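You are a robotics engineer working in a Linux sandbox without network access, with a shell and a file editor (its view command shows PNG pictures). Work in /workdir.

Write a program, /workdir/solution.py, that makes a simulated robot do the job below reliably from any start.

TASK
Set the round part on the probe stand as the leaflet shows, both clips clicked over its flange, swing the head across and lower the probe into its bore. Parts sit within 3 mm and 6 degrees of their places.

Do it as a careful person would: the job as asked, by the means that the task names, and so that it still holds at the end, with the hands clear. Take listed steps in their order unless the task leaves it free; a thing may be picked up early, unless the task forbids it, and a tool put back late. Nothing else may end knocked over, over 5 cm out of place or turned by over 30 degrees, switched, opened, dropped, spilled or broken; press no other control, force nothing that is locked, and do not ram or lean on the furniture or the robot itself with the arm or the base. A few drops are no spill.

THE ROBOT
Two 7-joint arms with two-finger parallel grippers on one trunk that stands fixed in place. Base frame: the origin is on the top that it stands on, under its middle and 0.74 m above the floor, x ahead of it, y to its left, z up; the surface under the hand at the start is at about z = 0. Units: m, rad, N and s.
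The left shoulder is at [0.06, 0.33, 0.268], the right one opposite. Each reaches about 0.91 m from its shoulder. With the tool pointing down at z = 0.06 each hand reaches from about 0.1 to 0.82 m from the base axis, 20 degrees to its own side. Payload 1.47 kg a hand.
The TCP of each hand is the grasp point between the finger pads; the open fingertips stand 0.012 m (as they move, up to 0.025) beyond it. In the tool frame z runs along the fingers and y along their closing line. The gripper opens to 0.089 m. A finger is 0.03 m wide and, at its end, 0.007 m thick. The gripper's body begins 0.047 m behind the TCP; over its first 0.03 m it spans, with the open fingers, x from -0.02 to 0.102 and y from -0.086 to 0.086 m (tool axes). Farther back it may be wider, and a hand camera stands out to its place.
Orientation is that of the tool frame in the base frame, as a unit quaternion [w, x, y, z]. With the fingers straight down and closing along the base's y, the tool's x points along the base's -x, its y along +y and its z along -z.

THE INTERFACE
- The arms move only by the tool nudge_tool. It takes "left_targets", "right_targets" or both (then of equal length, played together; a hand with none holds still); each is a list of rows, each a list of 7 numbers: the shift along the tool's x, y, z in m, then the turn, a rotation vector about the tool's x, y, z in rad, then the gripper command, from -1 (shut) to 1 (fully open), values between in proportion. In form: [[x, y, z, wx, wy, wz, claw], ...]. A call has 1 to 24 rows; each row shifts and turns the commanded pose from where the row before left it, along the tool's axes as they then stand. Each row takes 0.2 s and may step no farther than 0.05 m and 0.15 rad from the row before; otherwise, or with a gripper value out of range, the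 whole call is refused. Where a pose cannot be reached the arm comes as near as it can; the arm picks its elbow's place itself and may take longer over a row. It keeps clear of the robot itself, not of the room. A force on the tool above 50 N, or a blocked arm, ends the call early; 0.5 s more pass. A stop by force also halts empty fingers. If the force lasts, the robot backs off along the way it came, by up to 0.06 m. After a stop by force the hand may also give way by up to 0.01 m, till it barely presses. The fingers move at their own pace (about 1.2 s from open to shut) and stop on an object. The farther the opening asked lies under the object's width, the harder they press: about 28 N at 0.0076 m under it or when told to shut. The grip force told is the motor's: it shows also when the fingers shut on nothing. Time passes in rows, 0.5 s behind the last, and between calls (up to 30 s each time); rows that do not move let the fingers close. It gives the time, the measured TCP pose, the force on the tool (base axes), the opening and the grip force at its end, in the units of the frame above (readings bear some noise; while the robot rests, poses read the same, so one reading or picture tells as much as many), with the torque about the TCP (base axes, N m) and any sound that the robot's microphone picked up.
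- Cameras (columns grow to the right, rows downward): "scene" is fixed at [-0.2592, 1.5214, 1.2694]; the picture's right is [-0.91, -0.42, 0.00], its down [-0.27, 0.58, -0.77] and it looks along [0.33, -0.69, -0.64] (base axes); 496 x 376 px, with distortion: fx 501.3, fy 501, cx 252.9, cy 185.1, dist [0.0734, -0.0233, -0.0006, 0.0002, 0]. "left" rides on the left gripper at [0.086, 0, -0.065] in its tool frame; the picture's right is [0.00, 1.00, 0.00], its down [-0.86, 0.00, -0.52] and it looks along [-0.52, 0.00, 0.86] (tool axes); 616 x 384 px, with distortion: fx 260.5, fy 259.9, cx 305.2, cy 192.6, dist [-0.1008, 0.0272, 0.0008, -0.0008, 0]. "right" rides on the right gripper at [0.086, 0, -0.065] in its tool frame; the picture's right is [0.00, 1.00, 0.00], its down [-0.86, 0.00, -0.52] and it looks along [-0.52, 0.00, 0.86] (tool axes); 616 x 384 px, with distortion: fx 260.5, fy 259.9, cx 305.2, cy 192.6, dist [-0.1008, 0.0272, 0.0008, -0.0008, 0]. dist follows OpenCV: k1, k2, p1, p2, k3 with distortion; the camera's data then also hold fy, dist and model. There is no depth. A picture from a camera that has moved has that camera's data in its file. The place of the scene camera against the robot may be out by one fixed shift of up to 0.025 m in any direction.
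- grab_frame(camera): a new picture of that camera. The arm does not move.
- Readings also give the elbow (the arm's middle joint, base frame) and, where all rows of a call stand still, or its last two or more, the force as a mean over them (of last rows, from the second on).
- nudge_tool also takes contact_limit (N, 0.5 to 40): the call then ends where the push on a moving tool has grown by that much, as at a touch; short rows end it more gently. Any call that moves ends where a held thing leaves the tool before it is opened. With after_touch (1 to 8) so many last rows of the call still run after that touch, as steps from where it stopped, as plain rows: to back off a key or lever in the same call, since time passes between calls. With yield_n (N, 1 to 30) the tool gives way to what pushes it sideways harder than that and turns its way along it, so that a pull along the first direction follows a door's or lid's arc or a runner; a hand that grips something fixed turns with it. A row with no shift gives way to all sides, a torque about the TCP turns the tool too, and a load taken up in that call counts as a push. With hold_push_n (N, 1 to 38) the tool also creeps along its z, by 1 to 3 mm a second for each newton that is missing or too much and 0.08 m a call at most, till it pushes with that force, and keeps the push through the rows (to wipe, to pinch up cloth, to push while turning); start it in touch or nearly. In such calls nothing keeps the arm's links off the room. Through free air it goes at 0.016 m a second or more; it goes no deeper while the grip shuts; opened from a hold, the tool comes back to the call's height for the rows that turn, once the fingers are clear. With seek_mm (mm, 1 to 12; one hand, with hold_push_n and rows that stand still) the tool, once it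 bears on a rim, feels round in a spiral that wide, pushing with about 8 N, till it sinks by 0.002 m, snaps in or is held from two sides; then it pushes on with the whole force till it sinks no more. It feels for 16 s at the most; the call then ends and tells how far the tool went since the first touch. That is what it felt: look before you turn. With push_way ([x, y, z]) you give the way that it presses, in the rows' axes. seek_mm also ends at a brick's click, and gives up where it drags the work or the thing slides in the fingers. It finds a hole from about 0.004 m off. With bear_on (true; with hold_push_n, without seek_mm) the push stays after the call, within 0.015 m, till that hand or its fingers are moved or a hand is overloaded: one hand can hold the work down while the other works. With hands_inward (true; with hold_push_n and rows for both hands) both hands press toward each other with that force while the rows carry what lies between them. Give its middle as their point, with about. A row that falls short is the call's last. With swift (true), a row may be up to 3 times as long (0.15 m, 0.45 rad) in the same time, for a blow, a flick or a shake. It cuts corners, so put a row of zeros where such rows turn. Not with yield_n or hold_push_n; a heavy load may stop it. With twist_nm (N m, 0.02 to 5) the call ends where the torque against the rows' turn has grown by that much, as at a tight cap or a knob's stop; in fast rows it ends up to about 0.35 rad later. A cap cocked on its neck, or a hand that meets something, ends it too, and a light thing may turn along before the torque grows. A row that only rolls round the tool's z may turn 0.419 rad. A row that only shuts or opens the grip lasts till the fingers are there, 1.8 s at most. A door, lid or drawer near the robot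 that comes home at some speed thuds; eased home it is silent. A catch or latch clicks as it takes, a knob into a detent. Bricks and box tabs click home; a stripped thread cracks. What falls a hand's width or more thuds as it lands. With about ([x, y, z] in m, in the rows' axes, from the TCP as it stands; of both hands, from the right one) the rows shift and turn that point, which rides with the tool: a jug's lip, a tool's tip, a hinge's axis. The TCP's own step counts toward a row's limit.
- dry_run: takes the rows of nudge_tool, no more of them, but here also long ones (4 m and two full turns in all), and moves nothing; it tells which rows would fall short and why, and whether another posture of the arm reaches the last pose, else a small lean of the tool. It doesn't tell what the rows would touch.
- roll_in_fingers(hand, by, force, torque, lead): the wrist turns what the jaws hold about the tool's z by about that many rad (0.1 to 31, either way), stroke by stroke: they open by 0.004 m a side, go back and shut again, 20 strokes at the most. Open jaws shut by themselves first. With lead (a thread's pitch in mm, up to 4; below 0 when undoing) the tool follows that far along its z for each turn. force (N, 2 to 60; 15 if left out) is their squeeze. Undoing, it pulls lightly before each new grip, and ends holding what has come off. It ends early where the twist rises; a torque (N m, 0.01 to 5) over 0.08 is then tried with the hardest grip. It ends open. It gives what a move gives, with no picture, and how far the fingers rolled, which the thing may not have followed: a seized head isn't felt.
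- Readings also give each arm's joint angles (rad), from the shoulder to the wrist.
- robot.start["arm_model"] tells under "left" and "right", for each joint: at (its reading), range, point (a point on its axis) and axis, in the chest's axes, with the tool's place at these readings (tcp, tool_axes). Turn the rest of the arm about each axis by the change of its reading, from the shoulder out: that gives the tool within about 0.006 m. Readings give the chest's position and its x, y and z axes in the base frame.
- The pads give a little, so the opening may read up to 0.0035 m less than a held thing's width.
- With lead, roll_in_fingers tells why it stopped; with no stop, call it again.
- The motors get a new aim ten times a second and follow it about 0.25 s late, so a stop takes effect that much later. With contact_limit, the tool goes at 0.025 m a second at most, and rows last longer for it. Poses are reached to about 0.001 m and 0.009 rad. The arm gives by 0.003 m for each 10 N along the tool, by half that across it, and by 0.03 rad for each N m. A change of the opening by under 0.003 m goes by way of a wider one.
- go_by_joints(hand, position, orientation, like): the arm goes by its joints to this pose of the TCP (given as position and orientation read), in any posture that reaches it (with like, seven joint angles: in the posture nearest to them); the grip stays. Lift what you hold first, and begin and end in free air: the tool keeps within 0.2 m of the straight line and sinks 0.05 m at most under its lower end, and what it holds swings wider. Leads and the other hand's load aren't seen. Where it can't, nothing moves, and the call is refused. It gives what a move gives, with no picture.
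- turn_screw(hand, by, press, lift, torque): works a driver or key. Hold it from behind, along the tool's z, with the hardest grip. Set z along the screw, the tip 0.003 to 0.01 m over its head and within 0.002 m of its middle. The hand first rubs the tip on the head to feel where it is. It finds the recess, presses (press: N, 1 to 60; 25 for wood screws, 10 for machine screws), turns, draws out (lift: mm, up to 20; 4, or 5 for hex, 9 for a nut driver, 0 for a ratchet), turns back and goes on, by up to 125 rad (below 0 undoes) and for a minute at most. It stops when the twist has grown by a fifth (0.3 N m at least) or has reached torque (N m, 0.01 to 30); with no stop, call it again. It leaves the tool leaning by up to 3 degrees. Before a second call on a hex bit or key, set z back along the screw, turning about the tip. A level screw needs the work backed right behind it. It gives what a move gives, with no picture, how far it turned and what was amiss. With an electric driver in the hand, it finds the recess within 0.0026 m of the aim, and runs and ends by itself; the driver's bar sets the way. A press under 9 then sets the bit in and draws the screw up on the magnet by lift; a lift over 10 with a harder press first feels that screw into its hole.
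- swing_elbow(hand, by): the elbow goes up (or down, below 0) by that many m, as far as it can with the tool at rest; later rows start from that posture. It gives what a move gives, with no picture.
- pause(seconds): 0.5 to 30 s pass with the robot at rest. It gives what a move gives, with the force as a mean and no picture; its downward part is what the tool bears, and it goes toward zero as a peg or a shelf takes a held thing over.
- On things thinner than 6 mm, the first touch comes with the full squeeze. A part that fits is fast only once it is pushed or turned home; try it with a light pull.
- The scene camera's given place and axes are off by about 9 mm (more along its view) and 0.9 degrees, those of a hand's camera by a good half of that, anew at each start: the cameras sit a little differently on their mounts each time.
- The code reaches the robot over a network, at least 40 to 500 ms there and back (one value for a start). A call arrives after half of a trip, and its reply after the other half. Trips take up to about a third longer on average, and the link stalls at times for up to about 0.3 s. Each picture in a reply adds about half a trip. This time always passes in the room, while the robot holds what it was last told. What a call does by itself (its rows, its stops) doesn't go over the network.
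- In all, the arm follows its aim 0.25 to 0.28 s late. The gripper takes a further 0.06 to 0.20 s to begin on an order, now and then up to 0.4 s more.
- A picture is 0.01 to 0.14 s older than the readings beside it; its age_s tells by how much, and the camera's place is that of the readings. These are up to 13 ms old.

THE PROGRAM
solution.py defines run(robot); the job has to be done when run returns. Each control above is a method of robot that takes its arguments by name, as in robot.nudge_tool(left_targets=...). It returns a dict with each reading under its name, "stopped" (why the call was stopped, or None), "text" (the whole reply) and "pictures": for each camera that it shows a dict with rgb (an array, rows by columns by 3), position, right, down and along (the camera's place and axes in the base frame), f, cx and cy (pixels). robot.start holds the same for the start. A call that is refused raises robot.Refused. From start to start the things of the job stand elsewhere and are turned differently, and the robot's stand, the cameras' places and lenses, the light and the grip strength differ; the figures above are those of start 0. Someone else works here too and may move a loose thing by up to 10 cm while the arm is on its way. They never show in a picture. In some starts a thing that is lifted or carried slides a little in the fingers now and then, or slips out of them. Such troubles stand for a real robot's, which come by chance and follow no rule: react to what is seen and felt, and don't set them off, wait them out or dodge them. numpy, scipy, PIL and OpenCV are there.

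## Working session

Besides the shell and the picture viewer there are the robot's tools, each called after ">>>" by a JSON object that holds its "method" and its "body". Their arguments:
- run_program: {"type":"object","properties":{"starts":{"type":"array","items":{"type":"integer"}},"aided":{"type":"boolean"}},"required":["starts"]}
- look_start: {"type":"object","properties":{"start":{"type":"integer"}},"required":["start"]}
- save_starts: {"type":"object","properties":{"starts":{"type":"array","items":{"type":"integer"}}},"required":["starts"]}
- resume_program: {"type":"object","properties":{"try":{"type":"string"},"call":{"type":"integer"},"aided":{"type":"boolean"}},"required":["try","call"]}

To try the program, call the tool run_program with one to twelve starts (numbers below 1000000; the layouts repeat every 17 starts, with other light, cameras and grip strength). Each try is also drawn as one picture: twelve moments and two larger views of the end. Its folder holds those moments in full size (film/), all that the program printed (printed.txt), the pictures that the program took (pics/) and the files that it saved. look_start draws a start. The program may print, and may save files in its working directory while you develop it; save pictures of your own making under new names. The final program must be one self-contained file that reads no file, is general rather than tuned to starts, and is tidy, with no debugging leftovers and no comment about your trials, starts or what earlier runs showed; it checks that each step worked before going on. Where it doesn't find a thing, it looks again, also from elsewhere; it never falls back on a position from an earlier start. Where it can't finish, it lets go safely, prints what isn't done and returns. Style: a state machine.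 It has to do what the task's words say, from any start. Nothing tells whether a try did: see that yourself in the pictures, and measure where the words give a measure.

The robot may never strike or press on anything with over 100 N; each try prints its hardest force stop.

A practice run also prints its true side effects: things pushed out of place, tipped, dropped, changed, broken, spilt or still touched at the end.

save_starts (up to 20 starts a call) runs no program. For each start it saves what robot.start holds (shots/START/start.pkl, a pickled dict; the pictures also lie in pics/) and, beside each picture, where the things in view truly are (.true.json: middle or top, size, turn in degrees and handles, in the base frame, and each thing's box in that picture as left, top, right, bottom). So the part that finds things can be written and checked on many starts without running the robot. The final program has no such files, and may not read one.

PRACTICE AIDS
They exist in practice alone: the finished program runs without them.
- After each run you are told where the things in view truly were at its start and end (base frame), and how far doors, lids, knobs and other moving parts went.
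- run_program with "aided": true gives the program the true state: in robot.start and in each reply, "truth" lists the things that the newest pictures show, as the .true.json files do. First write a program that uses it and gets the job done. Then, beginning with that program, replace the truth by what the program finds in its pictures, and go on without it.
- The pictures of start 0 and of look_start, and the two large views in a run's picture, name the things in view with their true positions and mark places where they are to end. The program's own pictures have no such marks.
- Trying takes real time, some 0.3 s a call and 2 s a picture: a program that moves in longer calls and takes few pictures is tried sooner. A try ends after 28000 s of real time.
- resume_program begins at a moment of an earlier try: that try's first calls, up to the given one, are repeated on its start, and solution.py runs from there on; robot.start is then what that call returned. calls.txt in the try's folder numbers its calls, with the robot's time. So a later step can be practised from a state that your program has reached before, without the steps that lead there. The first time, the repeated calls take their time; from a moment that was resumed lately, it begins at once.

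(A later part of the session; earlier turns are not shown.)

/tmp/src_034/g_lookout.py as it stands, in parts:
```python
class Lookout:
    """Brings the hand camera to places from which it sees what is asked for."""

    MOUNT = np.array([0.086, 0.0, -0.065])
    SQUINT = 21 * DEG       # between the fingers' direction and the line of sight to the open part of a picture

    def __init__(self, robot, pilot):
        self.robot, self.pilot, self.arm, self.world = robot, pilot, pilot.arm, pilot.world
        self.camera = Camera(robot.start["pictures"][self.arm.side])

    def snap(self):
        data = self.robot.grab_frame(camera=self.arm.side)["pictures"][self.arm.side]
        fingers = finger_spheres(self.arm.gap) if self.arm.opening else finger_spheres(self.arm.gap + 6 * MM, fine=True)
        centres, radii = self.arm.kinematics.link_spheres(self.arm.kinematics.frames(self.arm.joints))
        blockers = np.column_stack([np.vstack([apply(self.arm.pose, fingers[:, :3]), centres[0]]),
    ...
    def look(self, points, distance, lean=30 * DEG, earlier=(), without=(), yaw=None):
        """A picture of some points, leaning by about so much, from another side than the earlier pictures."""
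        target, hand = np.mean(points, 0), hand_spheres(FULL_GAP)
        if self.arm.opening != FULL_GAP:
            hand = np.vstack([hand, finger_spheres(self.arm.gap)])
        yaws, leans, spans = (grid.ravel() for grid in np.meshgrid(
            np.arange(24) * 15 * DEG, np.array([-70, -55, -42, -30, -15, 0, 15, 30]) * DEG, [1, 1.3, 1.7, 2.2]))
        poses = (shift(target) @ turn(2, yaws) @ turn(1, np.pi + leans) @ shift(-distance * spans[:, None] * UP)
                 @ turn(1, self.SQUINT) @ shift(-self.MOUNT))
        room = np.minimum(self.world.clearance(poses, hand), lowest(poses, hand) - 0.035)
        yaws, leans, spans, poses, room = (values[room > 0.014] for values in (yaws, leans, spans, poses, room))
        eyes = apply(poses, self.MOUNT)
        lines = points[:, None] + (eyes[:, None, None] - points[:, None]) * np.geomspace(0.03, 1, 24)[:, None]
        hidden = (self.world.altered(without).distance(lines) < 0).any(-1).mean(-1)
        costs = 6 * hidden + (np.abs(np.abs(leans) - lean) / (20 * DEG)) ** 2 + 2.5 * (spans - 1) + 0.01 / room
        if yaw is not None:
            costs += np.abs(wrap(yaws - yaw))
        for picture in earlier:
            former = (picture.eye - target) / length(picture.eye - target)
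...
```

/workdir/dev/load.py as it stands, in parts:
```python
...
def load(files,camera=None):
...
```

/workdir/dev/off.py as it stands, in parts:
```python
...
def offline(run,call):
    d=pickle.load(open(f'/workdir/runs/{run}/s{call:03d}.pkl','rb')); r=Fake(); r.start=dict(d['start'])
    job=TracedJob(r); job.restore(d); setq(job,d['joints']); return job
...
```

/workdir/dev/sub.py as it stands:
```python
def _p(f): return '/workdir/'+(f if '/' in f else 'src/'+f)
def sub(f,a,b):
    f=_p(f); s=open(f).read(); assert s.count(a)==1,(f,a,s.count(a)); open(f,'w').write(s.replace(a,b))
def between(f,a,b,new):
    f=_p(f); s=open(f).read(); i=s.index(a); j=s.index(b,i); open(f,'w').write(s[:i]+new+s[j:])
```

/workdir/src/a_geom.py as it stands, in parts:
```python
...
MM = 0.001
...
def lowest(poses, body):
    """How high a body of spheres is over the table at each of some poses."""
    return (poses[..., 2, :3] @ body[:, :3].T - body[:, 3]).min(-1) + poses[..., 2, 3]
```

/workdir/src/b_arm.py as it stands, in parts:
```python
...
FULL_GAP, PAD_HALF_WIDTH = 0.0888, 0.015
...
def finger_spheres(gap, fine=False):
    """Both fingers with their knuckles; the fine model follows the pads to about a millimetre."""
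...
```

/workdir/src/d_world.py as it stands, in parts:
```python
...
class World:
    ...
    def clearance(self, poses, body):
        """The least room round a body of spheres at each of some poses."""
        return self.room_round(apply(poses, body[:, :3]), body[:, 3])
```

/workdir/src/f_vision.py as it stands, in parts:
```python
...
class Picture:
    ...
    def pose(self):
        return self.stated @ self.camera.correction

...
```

>>> {"method": "resume_program", "body": {"try": "046_start137", "call": 467}}

```text
start 137: the program ran to its end; ended at 841 s after 38 calls; force stops 0; side effects: none; picture: runs/048_start137/film.png
truly, at the start (base frame, m): glass insert middle [0.248, 0.472, 0.007], turned -74.0 degrees; round part middle [0.412, 0.451, 0.012], turned 124.0 degrees; centring pin middle [0.135, 0.239, 0.019], turned 46.0 degrees; centring pin middle [0.434, 0.239, 0.019], turned -155.0 degrees; centring pin middle [0.364, 0.024, 0.019], turned -148.0 degrees; stage clip middle [0.167, 0.078, 0.007], turned 103.0 degrees; stage clip middle [0.134, 0.111, 0.007], turned -176.0 degrees; small probe head middle [0.37, 0.4, 0.2], slid to 0.0 (shut 0.0, open 0.05); clear window ring middle [0.436, -0.129, 0.004], turned 90.0 degrees; leaflet middle [0.609, 0.245, 0.133], turned -94.0 degrees; swivel column middle [0.386, 0.318, 0.118], turned to 0.0 degrees (shut 0.0, open 90.0); blue bezel middle [0.276, -0.112, 0.004], turned -90.0 degrees; pin holder middle [0.229, 0.129, 0.01], turned -60.0 degrees; datum ball middle [0.22, 0.604, 0.031], turned 90.0 degrees; leaflet middle [0.393, 0.785, 0.133], turned -90.0 degrees; mandrel holder middle [0.139, 0.577, 0.01], turned -90.0 degrees
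truly, at the end (base frame, m): glass insert middle [0.264, 0.318, 0.042], turned 175.0 degrees; round part middle [0.266, 0.322, 0.061], turned 56.0 degrees; centring pin middle [0.301, 0.317, 0.047], turned -24.0 degrees; centring pin middle [0.239, 0.343, 0.047], turned 127.0 degrees; centring pin middle [0.239, 0.293, 0.047], turned 122.0 degrees; stage clip middle [0.167, 0.078, 0.007], turned 103.0 degrees; stage clip middle [0.264, 0.359, 0.052], turned -3.0 degrees; small probe head middle [0.37, 0.4, 0.2], slid to 0.0001 (shut 0.0, open 0.05); swivel column middle [0.386, 0.318, 0.118], turned to 0.0 degrees (shut 0.0, open 90.0); datum ball middle [0.166, 0.55, 0.031], turned 90.0 degrees; blue mandrel middle [0.112, 0.55, 0.025], turned 90.0 degrees; datum ball middle [0.22, 0.604, 0.031], turned 90.0 degrees; pin holder middle [0.229, 0.129, 0.01], turned -60.0 degrees; mandrel holder middle [0.139, 0.577, 0.01], turned -90.0 degrees; datum ball middle [0.166, 0.604, 0.031], turned 90.0 degrees; blue mandrel middle [0.058, 0.55, 0.025], turned 90.0 degrees
truly, parts that move: small probe head slides from 0 (shut) to 50 (open) mm: 0 at the start, 0 to 0.1 on the way, 0.1 at the end; swivel column turns from 0 (shut) to 90 (open) degrees: 0 at the start, 0 to 41.1 on the way, 0 at the end
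not done: setting the right clip, swinging the head across, lowering the probe
real 72 cpu 6 seated 6
```

```bash
cd /workdir; for r in 047 048; do ./lg $r | grep -v ' go \|PIC' | cut -c1-180; done
```

```text
# STATE plan call 662
# STATE adjust call 662
663 t1399.7 nudge1 [0. 0. 0.] c-0.50 -> [280.1 475.1 140.3] F [0.6, -0.1, 0.1] gap 21.7 0.1
666 t1405.6 nudge10 [-0. 0. 45.] c-0.50 {lim4.0} -> [264.8 469.1 89.9] F [0.6, -0.3, 0.5] gap 21.7 0.1
667 t1407.1 nudge2 [ 0.7 -0.4 0.6] c-0.50 {lim4.0} -> [263.8 469. 90. ] F [0.3, -0.5, 0.0] gap 21.7 0.0
668 t1408.7 nudge1 [0. 0. 0.] c-1.00 -> [263.7 468.2 88.7] F [0.8, -2.2, 0.6] gap 16.0 27.4
669 t1412.2 nudge12 [-1. -0.1 -0.3] c-1.00 {lim13.0} -> [264.1 467.7 89.9] F [-0.6, -1.1, 1.3] gap 16.0 27.8 heard: pop
670 t1414.9 nudge8 [0. 0. 0.] c-1.00 {'hold_push_n': 7.0, } -> [263.7 468.1 88.8] F [-3.2, -1.5, 5.7] gap 16.0 28.1 heard: snap
671 t1416.7 nudge1 [0. 0. 0.] c-0.50 -> [263.7 468.1 88.8] F [-1.3, 0.4, 0.6] gap 21.7 0.0
672 t1419.8 nudge8 [ 0.1 -0. -45. ] c-0.50 {lim13.0} -> [263.7 468.2 131.2] F [0.0, -0.3, -0.3] gap 21.7 0.1
# STATE check call 672
674 t1423.8 nudge1 [0. 0. 0.] c1.00 -> [280. 470.2 140.3] F [-0.3, -0.5, 0.5] gap 88.9 0.0
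# check the right clip 0.55 [ 0.3 -0.2 0. 0. 0. 0.7]
# STATE plan call 467
# STATE adjust call 467
468 t780.2 nudge1 [0. 0. 0.] c-0.50 -> [241.7 284. 83.7] F [-1.7, -2.7, 4.7] gap 22.0 0.2
476 t792.9 nudge11 [ 0. 0. 45.] c-0.50 {lim4.0} -> [263.7 367.7 89.2] F [0.2, -0.3, -0.3] gap 22.0 0.1
477 t794.2 nudge1 [0. 0. 0.] c-1.00 -> [263.6 368. 89.2] F [0.1, 1.6, 0.4] gap 15.8 28.0
478 t797.2 nudge12 [ 0.1 0.8 -0.2] c-1.00 {lim13.0} -> [263.3 368.2 90.2] F [-0.1, -0.1, 1.5] gap 15.8 28.3 heard: pop
479 t799.4 nudge8 [0. 0. 0.] c-1.00 {'hold_push_n': 7.0, } -> [263.6 368.1 89.5] F [1.5, -1.4, 6.1] gap 15.8 28.0 heard: snap
480 t801.1 nudge1 [0. 0. 0.] c-0.50 -> [263.6 368. 89.4] F [-0.5, 0.2, -0.3] gap 21.7 0.0
481 t803.8 nudge8 [ -0.2 -0.1 -45. ] c-0.50 {lim13.0} -> [263.1 368.7 131.4] F [0.5, 0.5, 0.2] gap 21.7 0.0
# STATE check call 481
490 t819.6 nudge1 [0. 0. 0.] c1.00 -> [264. 449.3 82.9] F [-0.2, -0.5, 0.3] gap 88.6 0.0
# check the left clip 0.53 [ 0.8 0.1 0. 0. 0. -2. ]
```

```bash
cd /workdir; export OMP_NUM_THREADS=1; cat > t2.py <<'EOF'
exec(open('/workdir/dev/off.py').read())
closing=np.vstack([finger_spheres(g) for g in (0,0.03,0.06)])
allr=[]
for run in sorted(glob.glob('runs/046_*')):
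    run=run[5:]; out=[]
    for f in sorted(glob.glob(f'runs/{run}/s[0-9]*.pkl')):
        d=pickle.load(open(f,'rb'))
        if d['state'] not in('plan','swing','lower') or d['opening']!=FULL_GAP: continue
        job=offline(run,int(f.split('/s')[-1][:-4])); T=job.arm.pose[None]
        r=job.world.clearance(T,closing)[0]; allr.append(r)
        if r<0.008: out.append((f.split('/s')[-1][:-4],d['state'],round(r*1e3,1)))
    print(run,out,flush=True)
print(len(allr),np.percentile(allr,[0,5,25,50])*1e3)
EOF
python t2.py
```

```text
046_start126 [('258', 'plan', np.float64(-14.4))]
046_start127 []
046_start128 []
046_start129 []
046_start130 []
046_start131 [('551', 'swing', np.float64(-10.1))]
046_start132 []
046_start133 []
046_start134 []
046_start135 []
046_start136 []
046_start137 [('467', 'plan', np.float64(-8.3)), ('806', 'plan', np.float64(7.7)), ('844', 'swing', np.float64(6.2))]
143 [-14.448  18.397  30.     30.   ]
```

```bash
cd /workdir; cat > t2.py <<'EOF'
exec(open('/workdir/dev/sub.py').read())
sub('g_lookout.py','''        room = np.minimum(self.world.clearance(poses, hand), lowest(poses, hand) - 0.035)
''','''        room = np.min([self.world.clearance(poses, hand), lowest(poses, hand) - 0.035,
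                       self.world.clearance(poses, self.CLOSING) + 8 * MM], 0)
''')
sub('g_lookout.py','''of a picture
''','''of a picture
    CLOSING = np.vstack([finger_spheres(gap) for gap in (0, 0.03, 0.06)])     # the fingers must be free to close there
''')
EOF
python t2.py; awk 'length>120{print FILENAME": "FNR": "length}' src/*.py; cat src/a_geom.py; sed -n 125,400p src/f_vision.py
```

```text
"""Mount the round part on the probe stand, clip it, swing the head across and lower the probe.

Units are m, rad, N and s.  A pose is a 4 x 4 matrix; unless named otherwise it is in the base frame.
"""
import contextlib
import copy
import itertools
import re
from dataclasses import dataclass, replace
from functools import cached_property

import cv2
import numpy as np
from scipy import ndimage
from scipy.linalg import block_diag
from scipy.spatial.transform import Rotation

MM = 0.001
DEG = np.pi / 180
UP = np.array([0.0, 0.0, 1.0])


class Setback(Exception):
    """A step did not work out; the state machine may try it again."""


class NoWay(Setback):
    """The arm cannot get to a pose; another one may do."""


# ---------------------------------------------------------------- poses

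def turn(axis, angle):
    """Pose(s) turned about the axis 0, 1 or 2."""
    angle = np.asarray(angle, float)
    i, j = (axis + 1) % 3, (axis + 2) % 3
    out = np.tile(np.eye(4), angle.shape + (1, 1))
    out[..., i, i] = out[..., j, j] = np.cos(angle)
    out[..., j, i] = np.sin(angle)
    out[..., i, j] = -np.sin(angle)
    return out


def shift(*offset):
    """Pose(s) shifted by three numbers or by vector(s)."""
    offset = np.asarray(offset[0] if len(offset) == 1 else offset, float)
    out = np.tile(np.eye(4), offset.shape[:-1] + (1, 1))
    out[..., :3, 3] = offset
    return out


def motion(step):
    """Pose(s) from six numbers: a shift and a rotation vector."""
    step = np.array(step, float)
    out = shift(step[..., :3])
    out[..., :3, :3] = Rotation.from_rotvec(step[..., 3:].reshape(-1, 3)).as_matrix().reshape(step.shape[:-1] + (3, 3))
    return out


def inverse(pose):
    return np.linalg.inv(pose)


def difference(start, end):
    """The six numbers that lead from one pose to another, in the first one's axes."""
    step = inverse(start) @ end
    return np.concatenate([step[:3, 3], Rotation.from_matrix(step[:3, :3]).as_rotvec()])


def apply(pose, points):
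    """Points (M x 3) carried by one pose (gives M x 3) or by N poses (gives N x M x 3)."""
    points = np.asarray(points, float)
    if points.ndim == 1:
        return pose[..., :3, :3] @ points + pose[..., :3, 3]
    return points @ np.swapaxes(pose[..., :3, :3], -1, -2) + pose[..., None, :3, 3]


def length(vectors):
    return np.sqrt(np.einsum("...i,...i", vectors, vectors))


def extent(points):
    """The lowest and the highest corner of the box round some points (M x 3)."""
    columns = np.ascontiguousarray(points.T)
    return columns.min(1, initial=np.inf), columns.max(1, initial=-np.inf)


def wrap(angle):
    return (angle + np.pi) % (2 * np.pi) - np.pi


def heading(vector):
    return np.arctan2(vector[..., 1], vector[..., 0])


def ramp(values, zero, one):
    return np.clip((values - zero) / (one - zero), 0, 1)


def circle(radius, z=0.0, count=32):
    angles = np.arange(count) * 2 * np.pi / count
    return np.stack([radius * np.cos(angles), radius * np.sin(angles), np.full(count, z)], 1)


# ---------------------------------------------------------------- shapes

class Box:
    """A box between two corners (given in mm)."""

    def __init__(self, low, high, colour=None):
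        self.low, self.high, self.colour = np.array(low) * MM, np.array(high) * MM, colour
        self.vertices = np.array(list(itertools.product(*zip(self.low, self.high))))

    def distance(self, points):
        beyond = np.maximum(self.low - points, points - self.high)
        most = np.maximum(np.maximum(beyond[..., 0], beyond[..., 1]), beyond[..., 2])
        return length(np.maximum(beyond, 0)) + np.minimum(most, 0)


class Round:
    """An upright cylinder or cone between two heights (given in mm)."""

    def __init__(self, heights, radii, colour=None, at=(0, 0)):
        self.heights, self.radii = np.array(heights) * MM, np.broadcast_to(radii, 2) * MM
        self.at, self.colour = np.array([*at, 0]) * MM, colour
        self.vertices = np.vstack([circle(r, z) for r, z in zip(self.radii, self.heights)]) + self.at

    def distance(self, points):
        z = points[..., 2]
        out = length(points[..., :2] - self.at[:2]) - np.interp(z, self.heights, self.radii)
        over = np.maximum(self.heights[0] - z, z - self.heights[1])
        return np.sqrt(np.maximum(out, 0) ** 2 + np.maximum(over, 0) ** 2) + np.minimum(np.maximum(out, over), 0)


class Shape:
    """A rigid body made of convex pieces."""

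    def __init__(self, *pieces):
        self.pieces = pieces
        self.vertices = np.vstack([piece.vertices for piece in pieces])
        self.middle = (self.vertices.min(0) + self.vertices.max(0)) / 2
        self.reach = length(self.vertices - self.middle).max()
        self.bounds = np.array([[piece.vertices.min(0), piece.vertices.max(0)] for piece in pieces])
        self.core = np.vstack([0.4 * p.vertices[::len(p.vertices) // 8] + 0.6 * p.vertices.mean(0) for p in pieces])

    def distance(self, pose, points, horizon):
        """Distance of points (M x 3) from the body; those beyond the horizon read as the horizon."""
        out = np.full(len(points), horizon)
        near = length(points - apply(pose, self.middle)) < self.reach + horizon
        if near.any():
            local = (points[near] - pose[:3, 3]) @ pose[:3, :3]
            low, high = extent(local)
            gaps = length(np.maximum(np.maximum(self.bounds[:, 0] - high, low - self.bounds[:, 1]), 0))
            distances = [piece.distance(local) for piece, gap in zip(self.pieces, gaps) if gap < horizon]
            out[near] = np.min([out[near], *distances], 0)
        return out


def spheres(*chains):
    """Rows of centre and radius from chains of (from, to, radius, count), given in mm."""
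    return np.array([[*centre, radius] for start, end, radius, count in chains
                     for centre in np.linspace(start, end, count)]) * MM


def lowest(poses, body):
    """How high a body of spheres is over the table at each of some poses."""
    return (poses[..., 2, :3] @ body[:, :3].T - body[:, 3]).min(-1) + poses[..., 2, 3]
            hulls.append((piece, order, pixels[order], sides[:, ::-1] * [1, -1] / (length(sides)[:, None] + 1e-9)))
        for index, (piece, order, corners, normals) in enumerate(hulls):
            run = np.concatenate([[0], np.cumsum(length(np.roll(corners, -1, 0) - corners))])
            if not 8 < run[-1] < 3000:
                continue
            where = np.interp(np.linspace(0, run[-1], int(np.clip(run[-1] / 2.5, 12, 70)), endpoint=False),
                              run, np.arange(len(run)))
            side, part = where.astype(int), (where % 1)[:, None]
            points = piece.vertices[order[side]] * (1 - part) + piece.vertices[np.roll(order, -1)[side]] * part
            pixels = self.project(apply(pose, points))
            keep = self.shows(pixels)
            for other, _, other_corners, other_normals in hulls[:len(pieces) * (index < len(pieces))]:
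                if other is not piece:
                    beyond = (pixels + 1.5 * normals[side])[:, None] - other_corners
                    keep &= (beyond * other_normals).sum(-1).max(1) > 0.5
            if keep.any():
                yield piece.colour, points[keep], pixels[keep], normals[side][keep], run[-1] / np.pi

    def edges(self, kind, pose, reach):
        """Outline points, their normals, the pixels where edges show within reach, and whether one does."""
        offsets = np.arange(-reach - 1.25, reach + 1.3, 0.5)
        found = [(np.zeros((0, 3)), np.zeros((0, 2)), np.zeros((0, 2)), np.zeros(0, bool))]
        for colour, points, pixels, normals, size in self.outline(kind, pose):
            if reach > 3 and size < 2 * reach:
                continue
            across = (pixels[:, None] + offsets[:, None] * normals[:, None]).astype(np.float32)
            profile = cv2.remap(self.contrasts[colour], across, None, cv2.INTER_CUBIC)
            drop, at = profile[:, :-3] - profile[:, 3:], offsets[:-3] + 0.75
            best = (drop / (1 + 0.5 * (at / reach) ** 2))[:, 1:-1].argmax(1) + 1
            before, top, after = (drop[np.arange(len(drop)), best + k] for k in (-1, 0, 1))
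            bend = np.minimum(before + after - 2 * top, -1e-6)
            offset = at[best] + 0.25 * ((before - after) / bend).clip(-2, 2)
            shown = (top > 0.045) & (np.abs(offset) < reach)
            found.append((points, normals, pixels + offset[:, None] * normals, shown))
        return [np.concatenate(column) for column in zip(*found)]

    def support(self, kind, pose, within=1.0):
        """The share of the thing's outline along which the picture shows an edge."""
        points, normals, seen, shown = self.edges(kind, pose, 2.5)
        off = ((self.project(apply(pose, points)) - seen) * normals).sum(1)
        return (shown / (1 + (off / within) ** 4)).sum() / max(len(points), 25)


def likeness(samples, poses, pictures):
    """How well the colours fit (0 to 1), for each picture and pose."""
    return np.array([np.mean([picture.colour_at(colour, apply(poses, points)).mean(-1)
                              for colour, points in samples.items()], 0) for picture in pictures])


def agreed_likeness(samples, poses, pictures):
    """The likeness mainly in the three pictures that fit best, as the others may have something in the way.

    Bare table seen where the thing's main colour should be counts against it in any picture.
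    """
    scores = likeness(samples, poses, pictures)
    bare = likeness({"table": next(iter(samples.values()))}, poses, pictures)
    return 0.8 * np.sort(scores, 0)[-3:].mean(0) + 0.2 * scores.mean(0) - 0.4 * bare.max(0)


def looseness(kind):
    """How far a first guess of a pose may be off, along and about each of the thing's axes."""
    leans = bool(kind.waists)
    return np.array([1, 1, 1, leans, leans, not kind.is_round]) * np.repeat([4 * MM, 8 * DEG], 3)


def fit(kind, pose, pictures, reaches=(3, 2, 1.5), play=None, calibrate=False, tethered=False):
    """Move a pose until its outline lies on the pictures' edges; the camera's mount may be fitted along.

    Each of the six rows of play is one way, and how far, the pose may be off.  A tethered fit stays near the given
    pose, and lets all edges be a little out alike: shading does that, and one picture would take it for distance.
    """
    camera = pictures[0].camera
    play = block_diag(np.diag(looseness(kind)) if play is None else play,
                      np.diag(np.repeat([4 * MM, 0.5 * DEG], 3) * calibrate))
    about, trials = shift(0, 0, kind.anchor), np.vstack([np.zeros(12), play * 0.01])
    gone, tether, swell = np.zeros(13), 10 * tethered, 0.7 * tethered
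    for reach in reaches:
        rows, moved = [], pose @ about @ motion(trials[:, :6]) @ inverse(about)
        for picture in pictures:
            points, normals, seen, shown = picture.edges(kind, pose, reach)
            views = inverse(picture.pose @ motion(trials[:, 6:])) @ moved
            rows.append(((camera.project(apply(views, points[shown])) - seen[shown]) * normals[shown]).sum(-1))
        off = np.hstack(rows)
        slopes = np.vstack([(off[1:] - off[0]) / 0.01, np.full(off.shape[1], swell)])
        off, step = off[0] + swell * gone[12], np.zeros(13)
        for scale in reach * np.array([1, 0.7, 0.5, 0.35, 0.3, 0.3]):
            weighted = slopes / (1 + ((off + step @ slopes) / scale) ** 2)
            step = -np.linalg.solve(weighted @ slopes.T + (2 + tether) * np.eye(13), weighted @ off + tether * gone)
        gone += step
        pose = pose @ about @ motion(step[:12] @ play[:, :6]) @ inverse(about)
        camera.correction = camera.correction @ motion(step[:12] @ play[:, 6:])
    return pose


def calibrated(pose, near, far):
    """The stand's pose on the table, fitted together with the camera's mount."""
    pose, play = shift(0, 0, -pose[2, 3]) @ pose, np.diag(looseness(STAND) * [1, 1, 0, 0, 0, 1])
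    pose = fit(STAND, pose, near, (14, 8), play, calibrate=True)
    views = near + [picture for picture in far if likeness(STAND.samples, pose[None], [picture]) > 0.6]
    return fit(STAND, pose, views, (5, 3, 2, 1.5, 1.5), play, calibrate=True)


def settled(kind, pose, pictures):
    """A pose that is about on the table is set right onto it, squarely if it is nearly so, and fitted there."""
    stands, lies = pose[2, 2] > np.cos(8 * DEG), kind.is_round and abs(pose[2, 2]) < 0.15
    axis = pose[:3, 2] * (UP if stands else 1 - UP if lies else 1)
    middle = apply(pose, kind.shape.middle)
    square = shift(middle) @ motion([0, 0, 0, *np.cross(pose[:3, 2], axis / length(axis))]) @ shift(-middle) @ pose
    gap = apply(square, kind.shape.vertices)[:, 2].min()
    if abs(gap) > 4 * MM:
        return pose
    x, y, z = square[:3, :3]
    play = block_diag(np.array([x, y, 0 * z]) * 3 * MM, np.array([0 * x, 0 * y, z]) * 4 * DEG)
    return fit(kind, shift(0, 0, -gap) @ square, pictures, (2, 1.5), play)


def rated(kind, pose, pictures):
    """The thing that fits the pictures near a pose; its quality tells how well, in three of them if there are many."""
    scores = likeness(kind.samples, pose[None], pictures)[:, 0]
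    views = [pictures[k] for k in np.argsort(-scores)[:4] if scores[k] > max(0.55, 0.75 * scores.max())]
    if len(views) < 2:
        return Thing(kind, pose, 0.0)
    pose = fit(kind, pose, views)
    support = np.sort([view.support(kind, pose) for view in views] + [0] * (len(pictures) > 4))[-3:].mean()
    return Thing(kind, settled(kind, pose, views), support * agreed_likeness(kind.samples, pose[None], pictures)[0])


def is_gone(thing, pictures):
    """Whether a picture shows bare table where the thing should be."""
    return likeness({"table": next(iter(thing.kind.samples.values()))}, thing.pose[None], pictures).max() > 0.8


def attitudes(kind, anyhow):
    """Poses over the origin that cover how a thing may lie: a peg's anchor at any height, anything else flat.

    A flat thing that has fallen may also lean or lie on its face, and may rest on the holder or the stand.
    """
    if kind.anchor:
        return shift(np.arange(0.007, 0.08, 0.005)[:, None] * UP)
    if not anyhow:
        return np.eye(4)[None]
    leans = [(0, 1), (16, 6), (33, 10), (55, 14), (90, 16)] + [(124, 14), (158, 8), (180, 1)] * bool(kind.underside)
    poses = np.array([turn(2, way) @ turn(1, lean * DEG) for lean, count in leans
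                      for way in np.arange(count) * 2 * np.pi / count]) @ shift(-kind.shape.middle)
    floors = apply(poses, kind.shape.vertices)[..., 2].min(1)
    return np.concatenate([shift((level - floors)[:, None] * UP) @ poses for level in (0, 0.01, 0.02, 0.036, 0.05)])


def likely_poses(kind, pictures, centre, radius, anyhow):
    """Rough poses within a circle at which the pictures hint at a thing of this kind, the likeliest first."""
    pace = 6 * MM if anyhow else np.clip(kind.shape.reach / 12, 3 * MM, 9 * MM)
    spots = lattice(*[np.arange(-radius, radius, pace) / MM] * 2, [0])
    spots, poses = spots[length(spots) < radius] + centre * [1, 1, 0], []
    colour, points = next(iter(kind.hint.items()))
    for attitude in attitudes(kind, anyhow):
        glimpses = likeness({colour: apply(attitude, points[::7])}, shift(spots), pictures)
        poses.append(shift(spots[np.sort(glimpses, 0)[-2:].mean(0) > 0.35]) @ attitude)
    scores = np.concatenate([agreed_likeness(kind.hint, some, pictures) for some in poses])
    poses = np.concatenate(poses)[np.argsort(-scores)[:(scores > 0.35).sum()]]
    while len(poses):
        yield poses[0]
        poses = poses[length(poses[:, :3, 3] - poses[0, :3, 3]) > 0.45 * kind.shape.reach]


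def guesses(kind, rough, pictures, anyhow):
    """A few different poses near a rough one whose colours fit well."""
    random, is_free = np.random.default_rng(0), bool(kind.anchor) or anyhow
    count = 4000 if kind.anchor else 40 if kind.is_round else 6000
    spread = (0.13 if kind.anchor else 0.09) * kind.shape.reach
    poses = shift(random.normal(size=(count, 3)) * spread * [1, 1, is_free]) @ rough
    if kind.anchor:
        poses[:, :3, :3] = Rotation.random(count, random).as_matrix()
    else:
        poses = poses @ turn(2, random.uniform(-np.pi, np.pi, count))
    about = shift(0, 0, kind.anchor)
    corners = kind.shape.vertices[::4]

    def merit(anchored):
        own = anchored.reshape(-1, 4, 4) @ inverse(about)
        sunk = ramp(apply(own, corners)[..., 2].min(1), -2 * MM, -12 * MM)
        return (agreed_likeness(kind.samples, own, pictures) - sunk).reshape(anchored.shape[:-2])

    poses = poses[np.argsort(-merit(poses))]
    directions = np.round(1.5 * poses[:, :3, 2 if kind.anchor else 0])
    poses = poses[np.unique(directions, axis=0, return_index=True)[1]]
    play = looseness(kind) * (np.array([0.6, 0.6, 0.6, 2, 2, 2]) if is_free else np.array([1, 1, 0, 0, 0, 1]))
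    for scale in np.geomspace(1, 0.15, 10):
        steps = random.normal(size=(len(poses), 30, 6)) * play * scale * (np.arange(30) > 0)[:, None]
        tried = poses[:, None] @ motion(steps)
        merits = merit(tried)
        best = np.argsort(-merits.max(1))[:max(int(0.75 * len(poses)), 10)]
        poses = tried[best, merits[best].argmax(1)]
    if kind.anchor and kind.is_round:
        poses = np.stack([poses, poses @ turn(0, np.pi) @ shift(0, 0, 5 * MM)], 1).reshape(-1, 4, 4)
    if kind.anchor:
        poses = poses[poses[:, 2, 2] > -0.8]    # a peg does not stand on its head
    axes, chosen = slice(2, 3) if kind.is_round else slice(0, 3), []
    for pose in poses:
        if all(np.abs(pose[:3, axes] - other[:3, axes]).max() > (0.12 if anyhow else 0.5) for other in chosen):
            chosen.append(pose)
    return [pose @ inverse(about) for pose in chosen[:4]]


def find(kind, pictures, centre, radius, known=(), anyhow=False):
    """The things of a kind within a circle, the one that fits the pictures best first; some poses may be known."""
    roughs = itertools.islice(likely_poses(kind, pictures, centre, radius, anyhow), 3 * kind.count + 3 + 8 * anyhow)
    poses = [*known, *(pose for rough in roughs for pose in guesses(kind, rough, pictures, anyhow))]
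    if anyhow:
        poses += [fit(kind, pose, pictures, (8, 5)) for pose in poses]
    things = []
    for thing in sorted((rated(kind, pose, pictures) for pose in poses), key=lambda t: -t.quality):
        if thing.quality > 0.25 and not any(thing.overlaps(other) for other in things):
            things.append(thing)
    return things


def find_head(column, pictures):
    """The head as it stands on the column: swung by some angle and let down by some way."""
    poses = (column @ turn(2, np.arange(-4, 97, 2) * DEG)[:, None] @ shift(np.arange(0, -56, -5)[:, None] * MM * UP))
    poses = poses.reshape(-1, 4, 4)
    play = np.diag([0, 0, 6 * MM, 0, 0, 3 * DEG])
    pose = fit(HEAD, poses[likeness(HEAD.samples, poses, pictures).mean(0).argmax()], pictures, (10, 6, 3, 2), play)
    return Thing(HEAD, pose, np.mean([picture.support(HEAD, pose, within=2.5) for picture in pictures]))
```

```bash
cd /workdir; cat mk.sh; wc -l src/*.py; ls runs 2>/dev/null | tail -5; ls
```

```text
#!/bin/bash
cd /workdir; cat src/*.py $(for f in "$@"; do echo dev/$f.py; done) > solution.py; python -m py_compile solution.py && wc -l solution.py
   167 src/a_geom.py
   133 src/b_arm.py
   178 src/c_things.py
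   101 src/d_world.py
   318 src/e_motion.py
   347 src/f_vision.py
    61 src/g_lookout.py
   395 src/h_grasp.py
   199 src/i_fitter.py
   418 src/j_job.py
  2317 total
046_start135
046_start136
046_start137
047_start132
048_start137
__pycache__
dev
lay
lg
mk.sh
p1.txt
p2.txt
pics
runs
shots
solution.py
src
src_bak_0700
src_bak_0830
src_bak_0940
src_bak_1300
start0
t.py
t2.py
```

```bash
cd /workdir; ./mk.sh; grep -n -i -E "hook|debug|trace|truth|pickle|open\(|imwrite|start [0-9]|trial|earlier run" solution.py; tail -30 solution.py; python - <<'E'
import ast,sys
src=open('/workdir/solution.py').read()
t=ast.parse(src)
import re,collections
names=collections.Counter(re.findall(r'[A-Za-z_][A-Za-z_0-9]*',src))
defs=set()
for n in ast.walk(t):
    if isinstance(n,(ast.FunctionDef,ast.ClassDef)): defs.add(n.name)
    if isinstance(n,ast.Assign):
        for tg in n.targets:
            for m in ast.walk(tg):
                if isinstance(m,ast.Name): defs.add(m.id)
                if isinstance(m,ast.Attribute): defs.add(m.attr)
    if isinstance(n,(ast.Import,ast.ImportFrom)):
        for a in n.names: defs.add((a.asname or a.name).split('.')[0])
print([d for d in defs if names[d]<2])
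E
```

```text
2317 solution.py
780:        path = self.ends if self.are_open(self.ends[:1], self.ends[1:])[0] else self.search()
813:    def are_open(self, starts, targets):
878:            is_open = self.are_open(np.tile(points[kept[-1]], (len(later), 1)), later)
894:            good = good[self.are_open(stops[good], before[good]) & self.are_open(stops[good], after[good])]
1096:    about, trials = shift(0, 0, kind.anchor), np.vstack([np.zeros(12), play * 0.01])
1099:        rows, moved = [], pose @ about @ motion(trials[:, :6]) @ inverse(about)
1102:            views = inverse(picture.pose @ motion(trials[:, 6:])) @ moved
        if fitter.attempt:
            self.world.snags.append(fitter.attempt.grip)
        is_lost = fitter.thing and not fitter.has_hold
        if is_lost:
            self.lose(fitter.thing, fitter.held_pose[:3, 3])
            self.missing, fitter.thing = fitter.thing.kind, None
            self.arm.grip(fitter.width + 4 * MM)
        if fitter.thing:
            self.put_back()
        elif fitter.access:
            fitter.let_go()
        fitter.attempt = None
        if self.setbacks >= self.PATIENCE:
            return None
        return self.search if is_lost else self.choose if self.stand else self.find_stand

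    def put_back(self):
        """Return the held thing to where it was taken from, or else set it down where the hand is."""
        fitter = self.fitter
        if fitter.access:
            fitter.withdraw()
        try:
            fitter.put(self.origin, self.transfer.pick)
        except NoWay:
            self.lose(fitter.thing, fitter.held_pose[:3, 3])
            fitter.set_down()


def run(robot):
    Job(robot).run()
[]
```

```bash
cd /workdir; cat src/g_lookout.py; diff -r src src_bak_1300
```

```text
class Lookout:
    """Brings the hand camera to places from which it sees what is asked for."""

    MOUNT = np.array([0.086, 0.0, -0.065])
    SQUINT = 21 * DEG       # between the fingers' direction and the line of sight to the open part of a picture
    CLOSING = np.vstack([finger_spheres(gap) for gap in (0, 0.03, 0.06)])     # the fingers must be free to close there

    def __init__(self, robot, pilot):
        self.robot, self.pilot, self.arm, self.world = robot, pilot, pilot.arm, pilot.world
        self.camera = Camera(robot.start["pictures"][self.arm.side])

    def snap(self):
        data = self.robot.grab_frame(camera=self.arm.side)["pictures"][self.arm.side]
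        fingers = finger_spheres(self.arm.gap) if self.arm.opening else finger_spheres(self.arm.gap + 6 * MM, fine=True)
        centres, radii = self.arm.kinematics.link_spheres(self.arm.kinematics.frames(self.arm.joints))
        blockers = np.column_stack([np.vstack([apply(self.arm.pose, fingers[:, :3]), centres[0]]),
                                    np.concatenate([fingers[:, 3], radii])])
        return Picture(self.camera, data, blockers)

    def look(self, points, distance, lean=30 * DEG, earlier=(), without=(), yaw=None):
        """A picture of some points, leaning by about so much, from another side than the earlier pictures."""
        target, hand = np.mean(points, 0), hand_spheres(FULL_GAP)
        if self.arm.opening != FULL_GAP:
            hand = np.vstack([hand, finger_spheres(self.arm.gap)])
        yaws, leans, spans = (grid.ravel() for grid in np.meshgrid(
            np.arange(24) * 15 * DEG, np.array([-70, -55, -42, -30, -15, 0, 15, 30]) * DEG, [1, 1.3, 1.7, 2.2]))
        poses = (shift(target) @ turn(2, yaws) @ turn(1, np.pi + leans) @ shift(-distance * spans[:, None] * UP)
                 @ turn(1, self.SQUINT) @ shift(-self.MOUNT))
        room = np.min([self.world.clearance(poses, hand), lowest(poses, hand) - 0.035,
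                       self.world.clearance(poses, self.CLOSING) + 8 * MM], 0)
        yaws, leans, spans, poses, room = (values[room > 0.014] for values in (yaws, leans, spans, poses, room))
        eyes = apply(poses, self.MOUNT)
        lines = points[:, None] + (eyes[:, None, None] - points[:, None]) * np.geomspace(0.03, 1, 24)[:, None]
        hidden = (self.world.altered(without).distance(lines) < 0).any(-1).mean(-1)
        costs = 6 * hidden + (np.abs(np.abs(leans) - lean) / (20 * DEG)) ** 2 + 2.5 * (spans - 1) + 0.01 / room
        if yaw is not None:
            costs += np.abs(wrap(yaws - yaw))
        for picture in earlier:
            former = (picture.eye - target) / length(picture.eye - target)
            costs += 3 * ramp(np.arccos(((eyes - target) @ former / length(eyes - target)).clip(-1, 1)), 50 * DEG, 0)
        options = []
        for k in np.argsort(costs)[:200]:
            posture = self.pilot.posture([poses[k]], hand)
            if posture:
                options.append((costs[k] + posture[0] + 0.25 * np.abs(posture[1] - self.arm.joints).max(), posture[1]))
            if len(options) == 10:
                break
        for _, joints in sorted(options, key=lambda option: option[0])[:4]:
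            with contextlib.suppress(NoWay):
                self.pilot.travel(joints, hand_spheres(self.arm.gap))
                self.arm.grip(FULL_GAP)
                return self.snap()
        raise NoWay("no place to look from")

    def look_round(self, points, count=3, distance=0.16, without=(), earlier=()):
        pictures = []
        for _ in range(count):
            pictures.append(self.look(points, distance, earlier=[*earlier, *pictures], without=without))
        return pictures
diff -r src/g_lookout.py src_bak_1300/g_lookout.py
8d7
<     CLOSING = np.vstack([finger_spheres(gap) for gap in (0, 0.03, 0.06)])     # the fingers must be free to close there
31,32c30
<         room = np.min([self.world.clearance(poses, hand), lowest(poses, hand) - 0.035,
<                        self.world.clearance(poses, self.CLOSING) + 8 * MM], 0)
---
>         room = np.minimum(self.world.clearance(poses, hand), lowest(poses, hand) - 0.035)
diff -r src/i_fitter.py src_bak_1300/i_fitter.py
190c190
<     def lead(self, thing, waist, way, play, clicks=False):
---
>     def lead(self, thing, waist, way, play):
195,196d194
<         if clicks:
<             self.click_home()
diff -r src/j_job.py src_bak_1300/j_job.py
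308c308
<         self.fitter.lead(thing, thing.kind.waists[0], thing.pose @ way, 3 * MM, seat.clicks)
---
>         self.fitter.lead(thing, thing.kind.waists[0], thing.pose @ way, 3 * MM)
```

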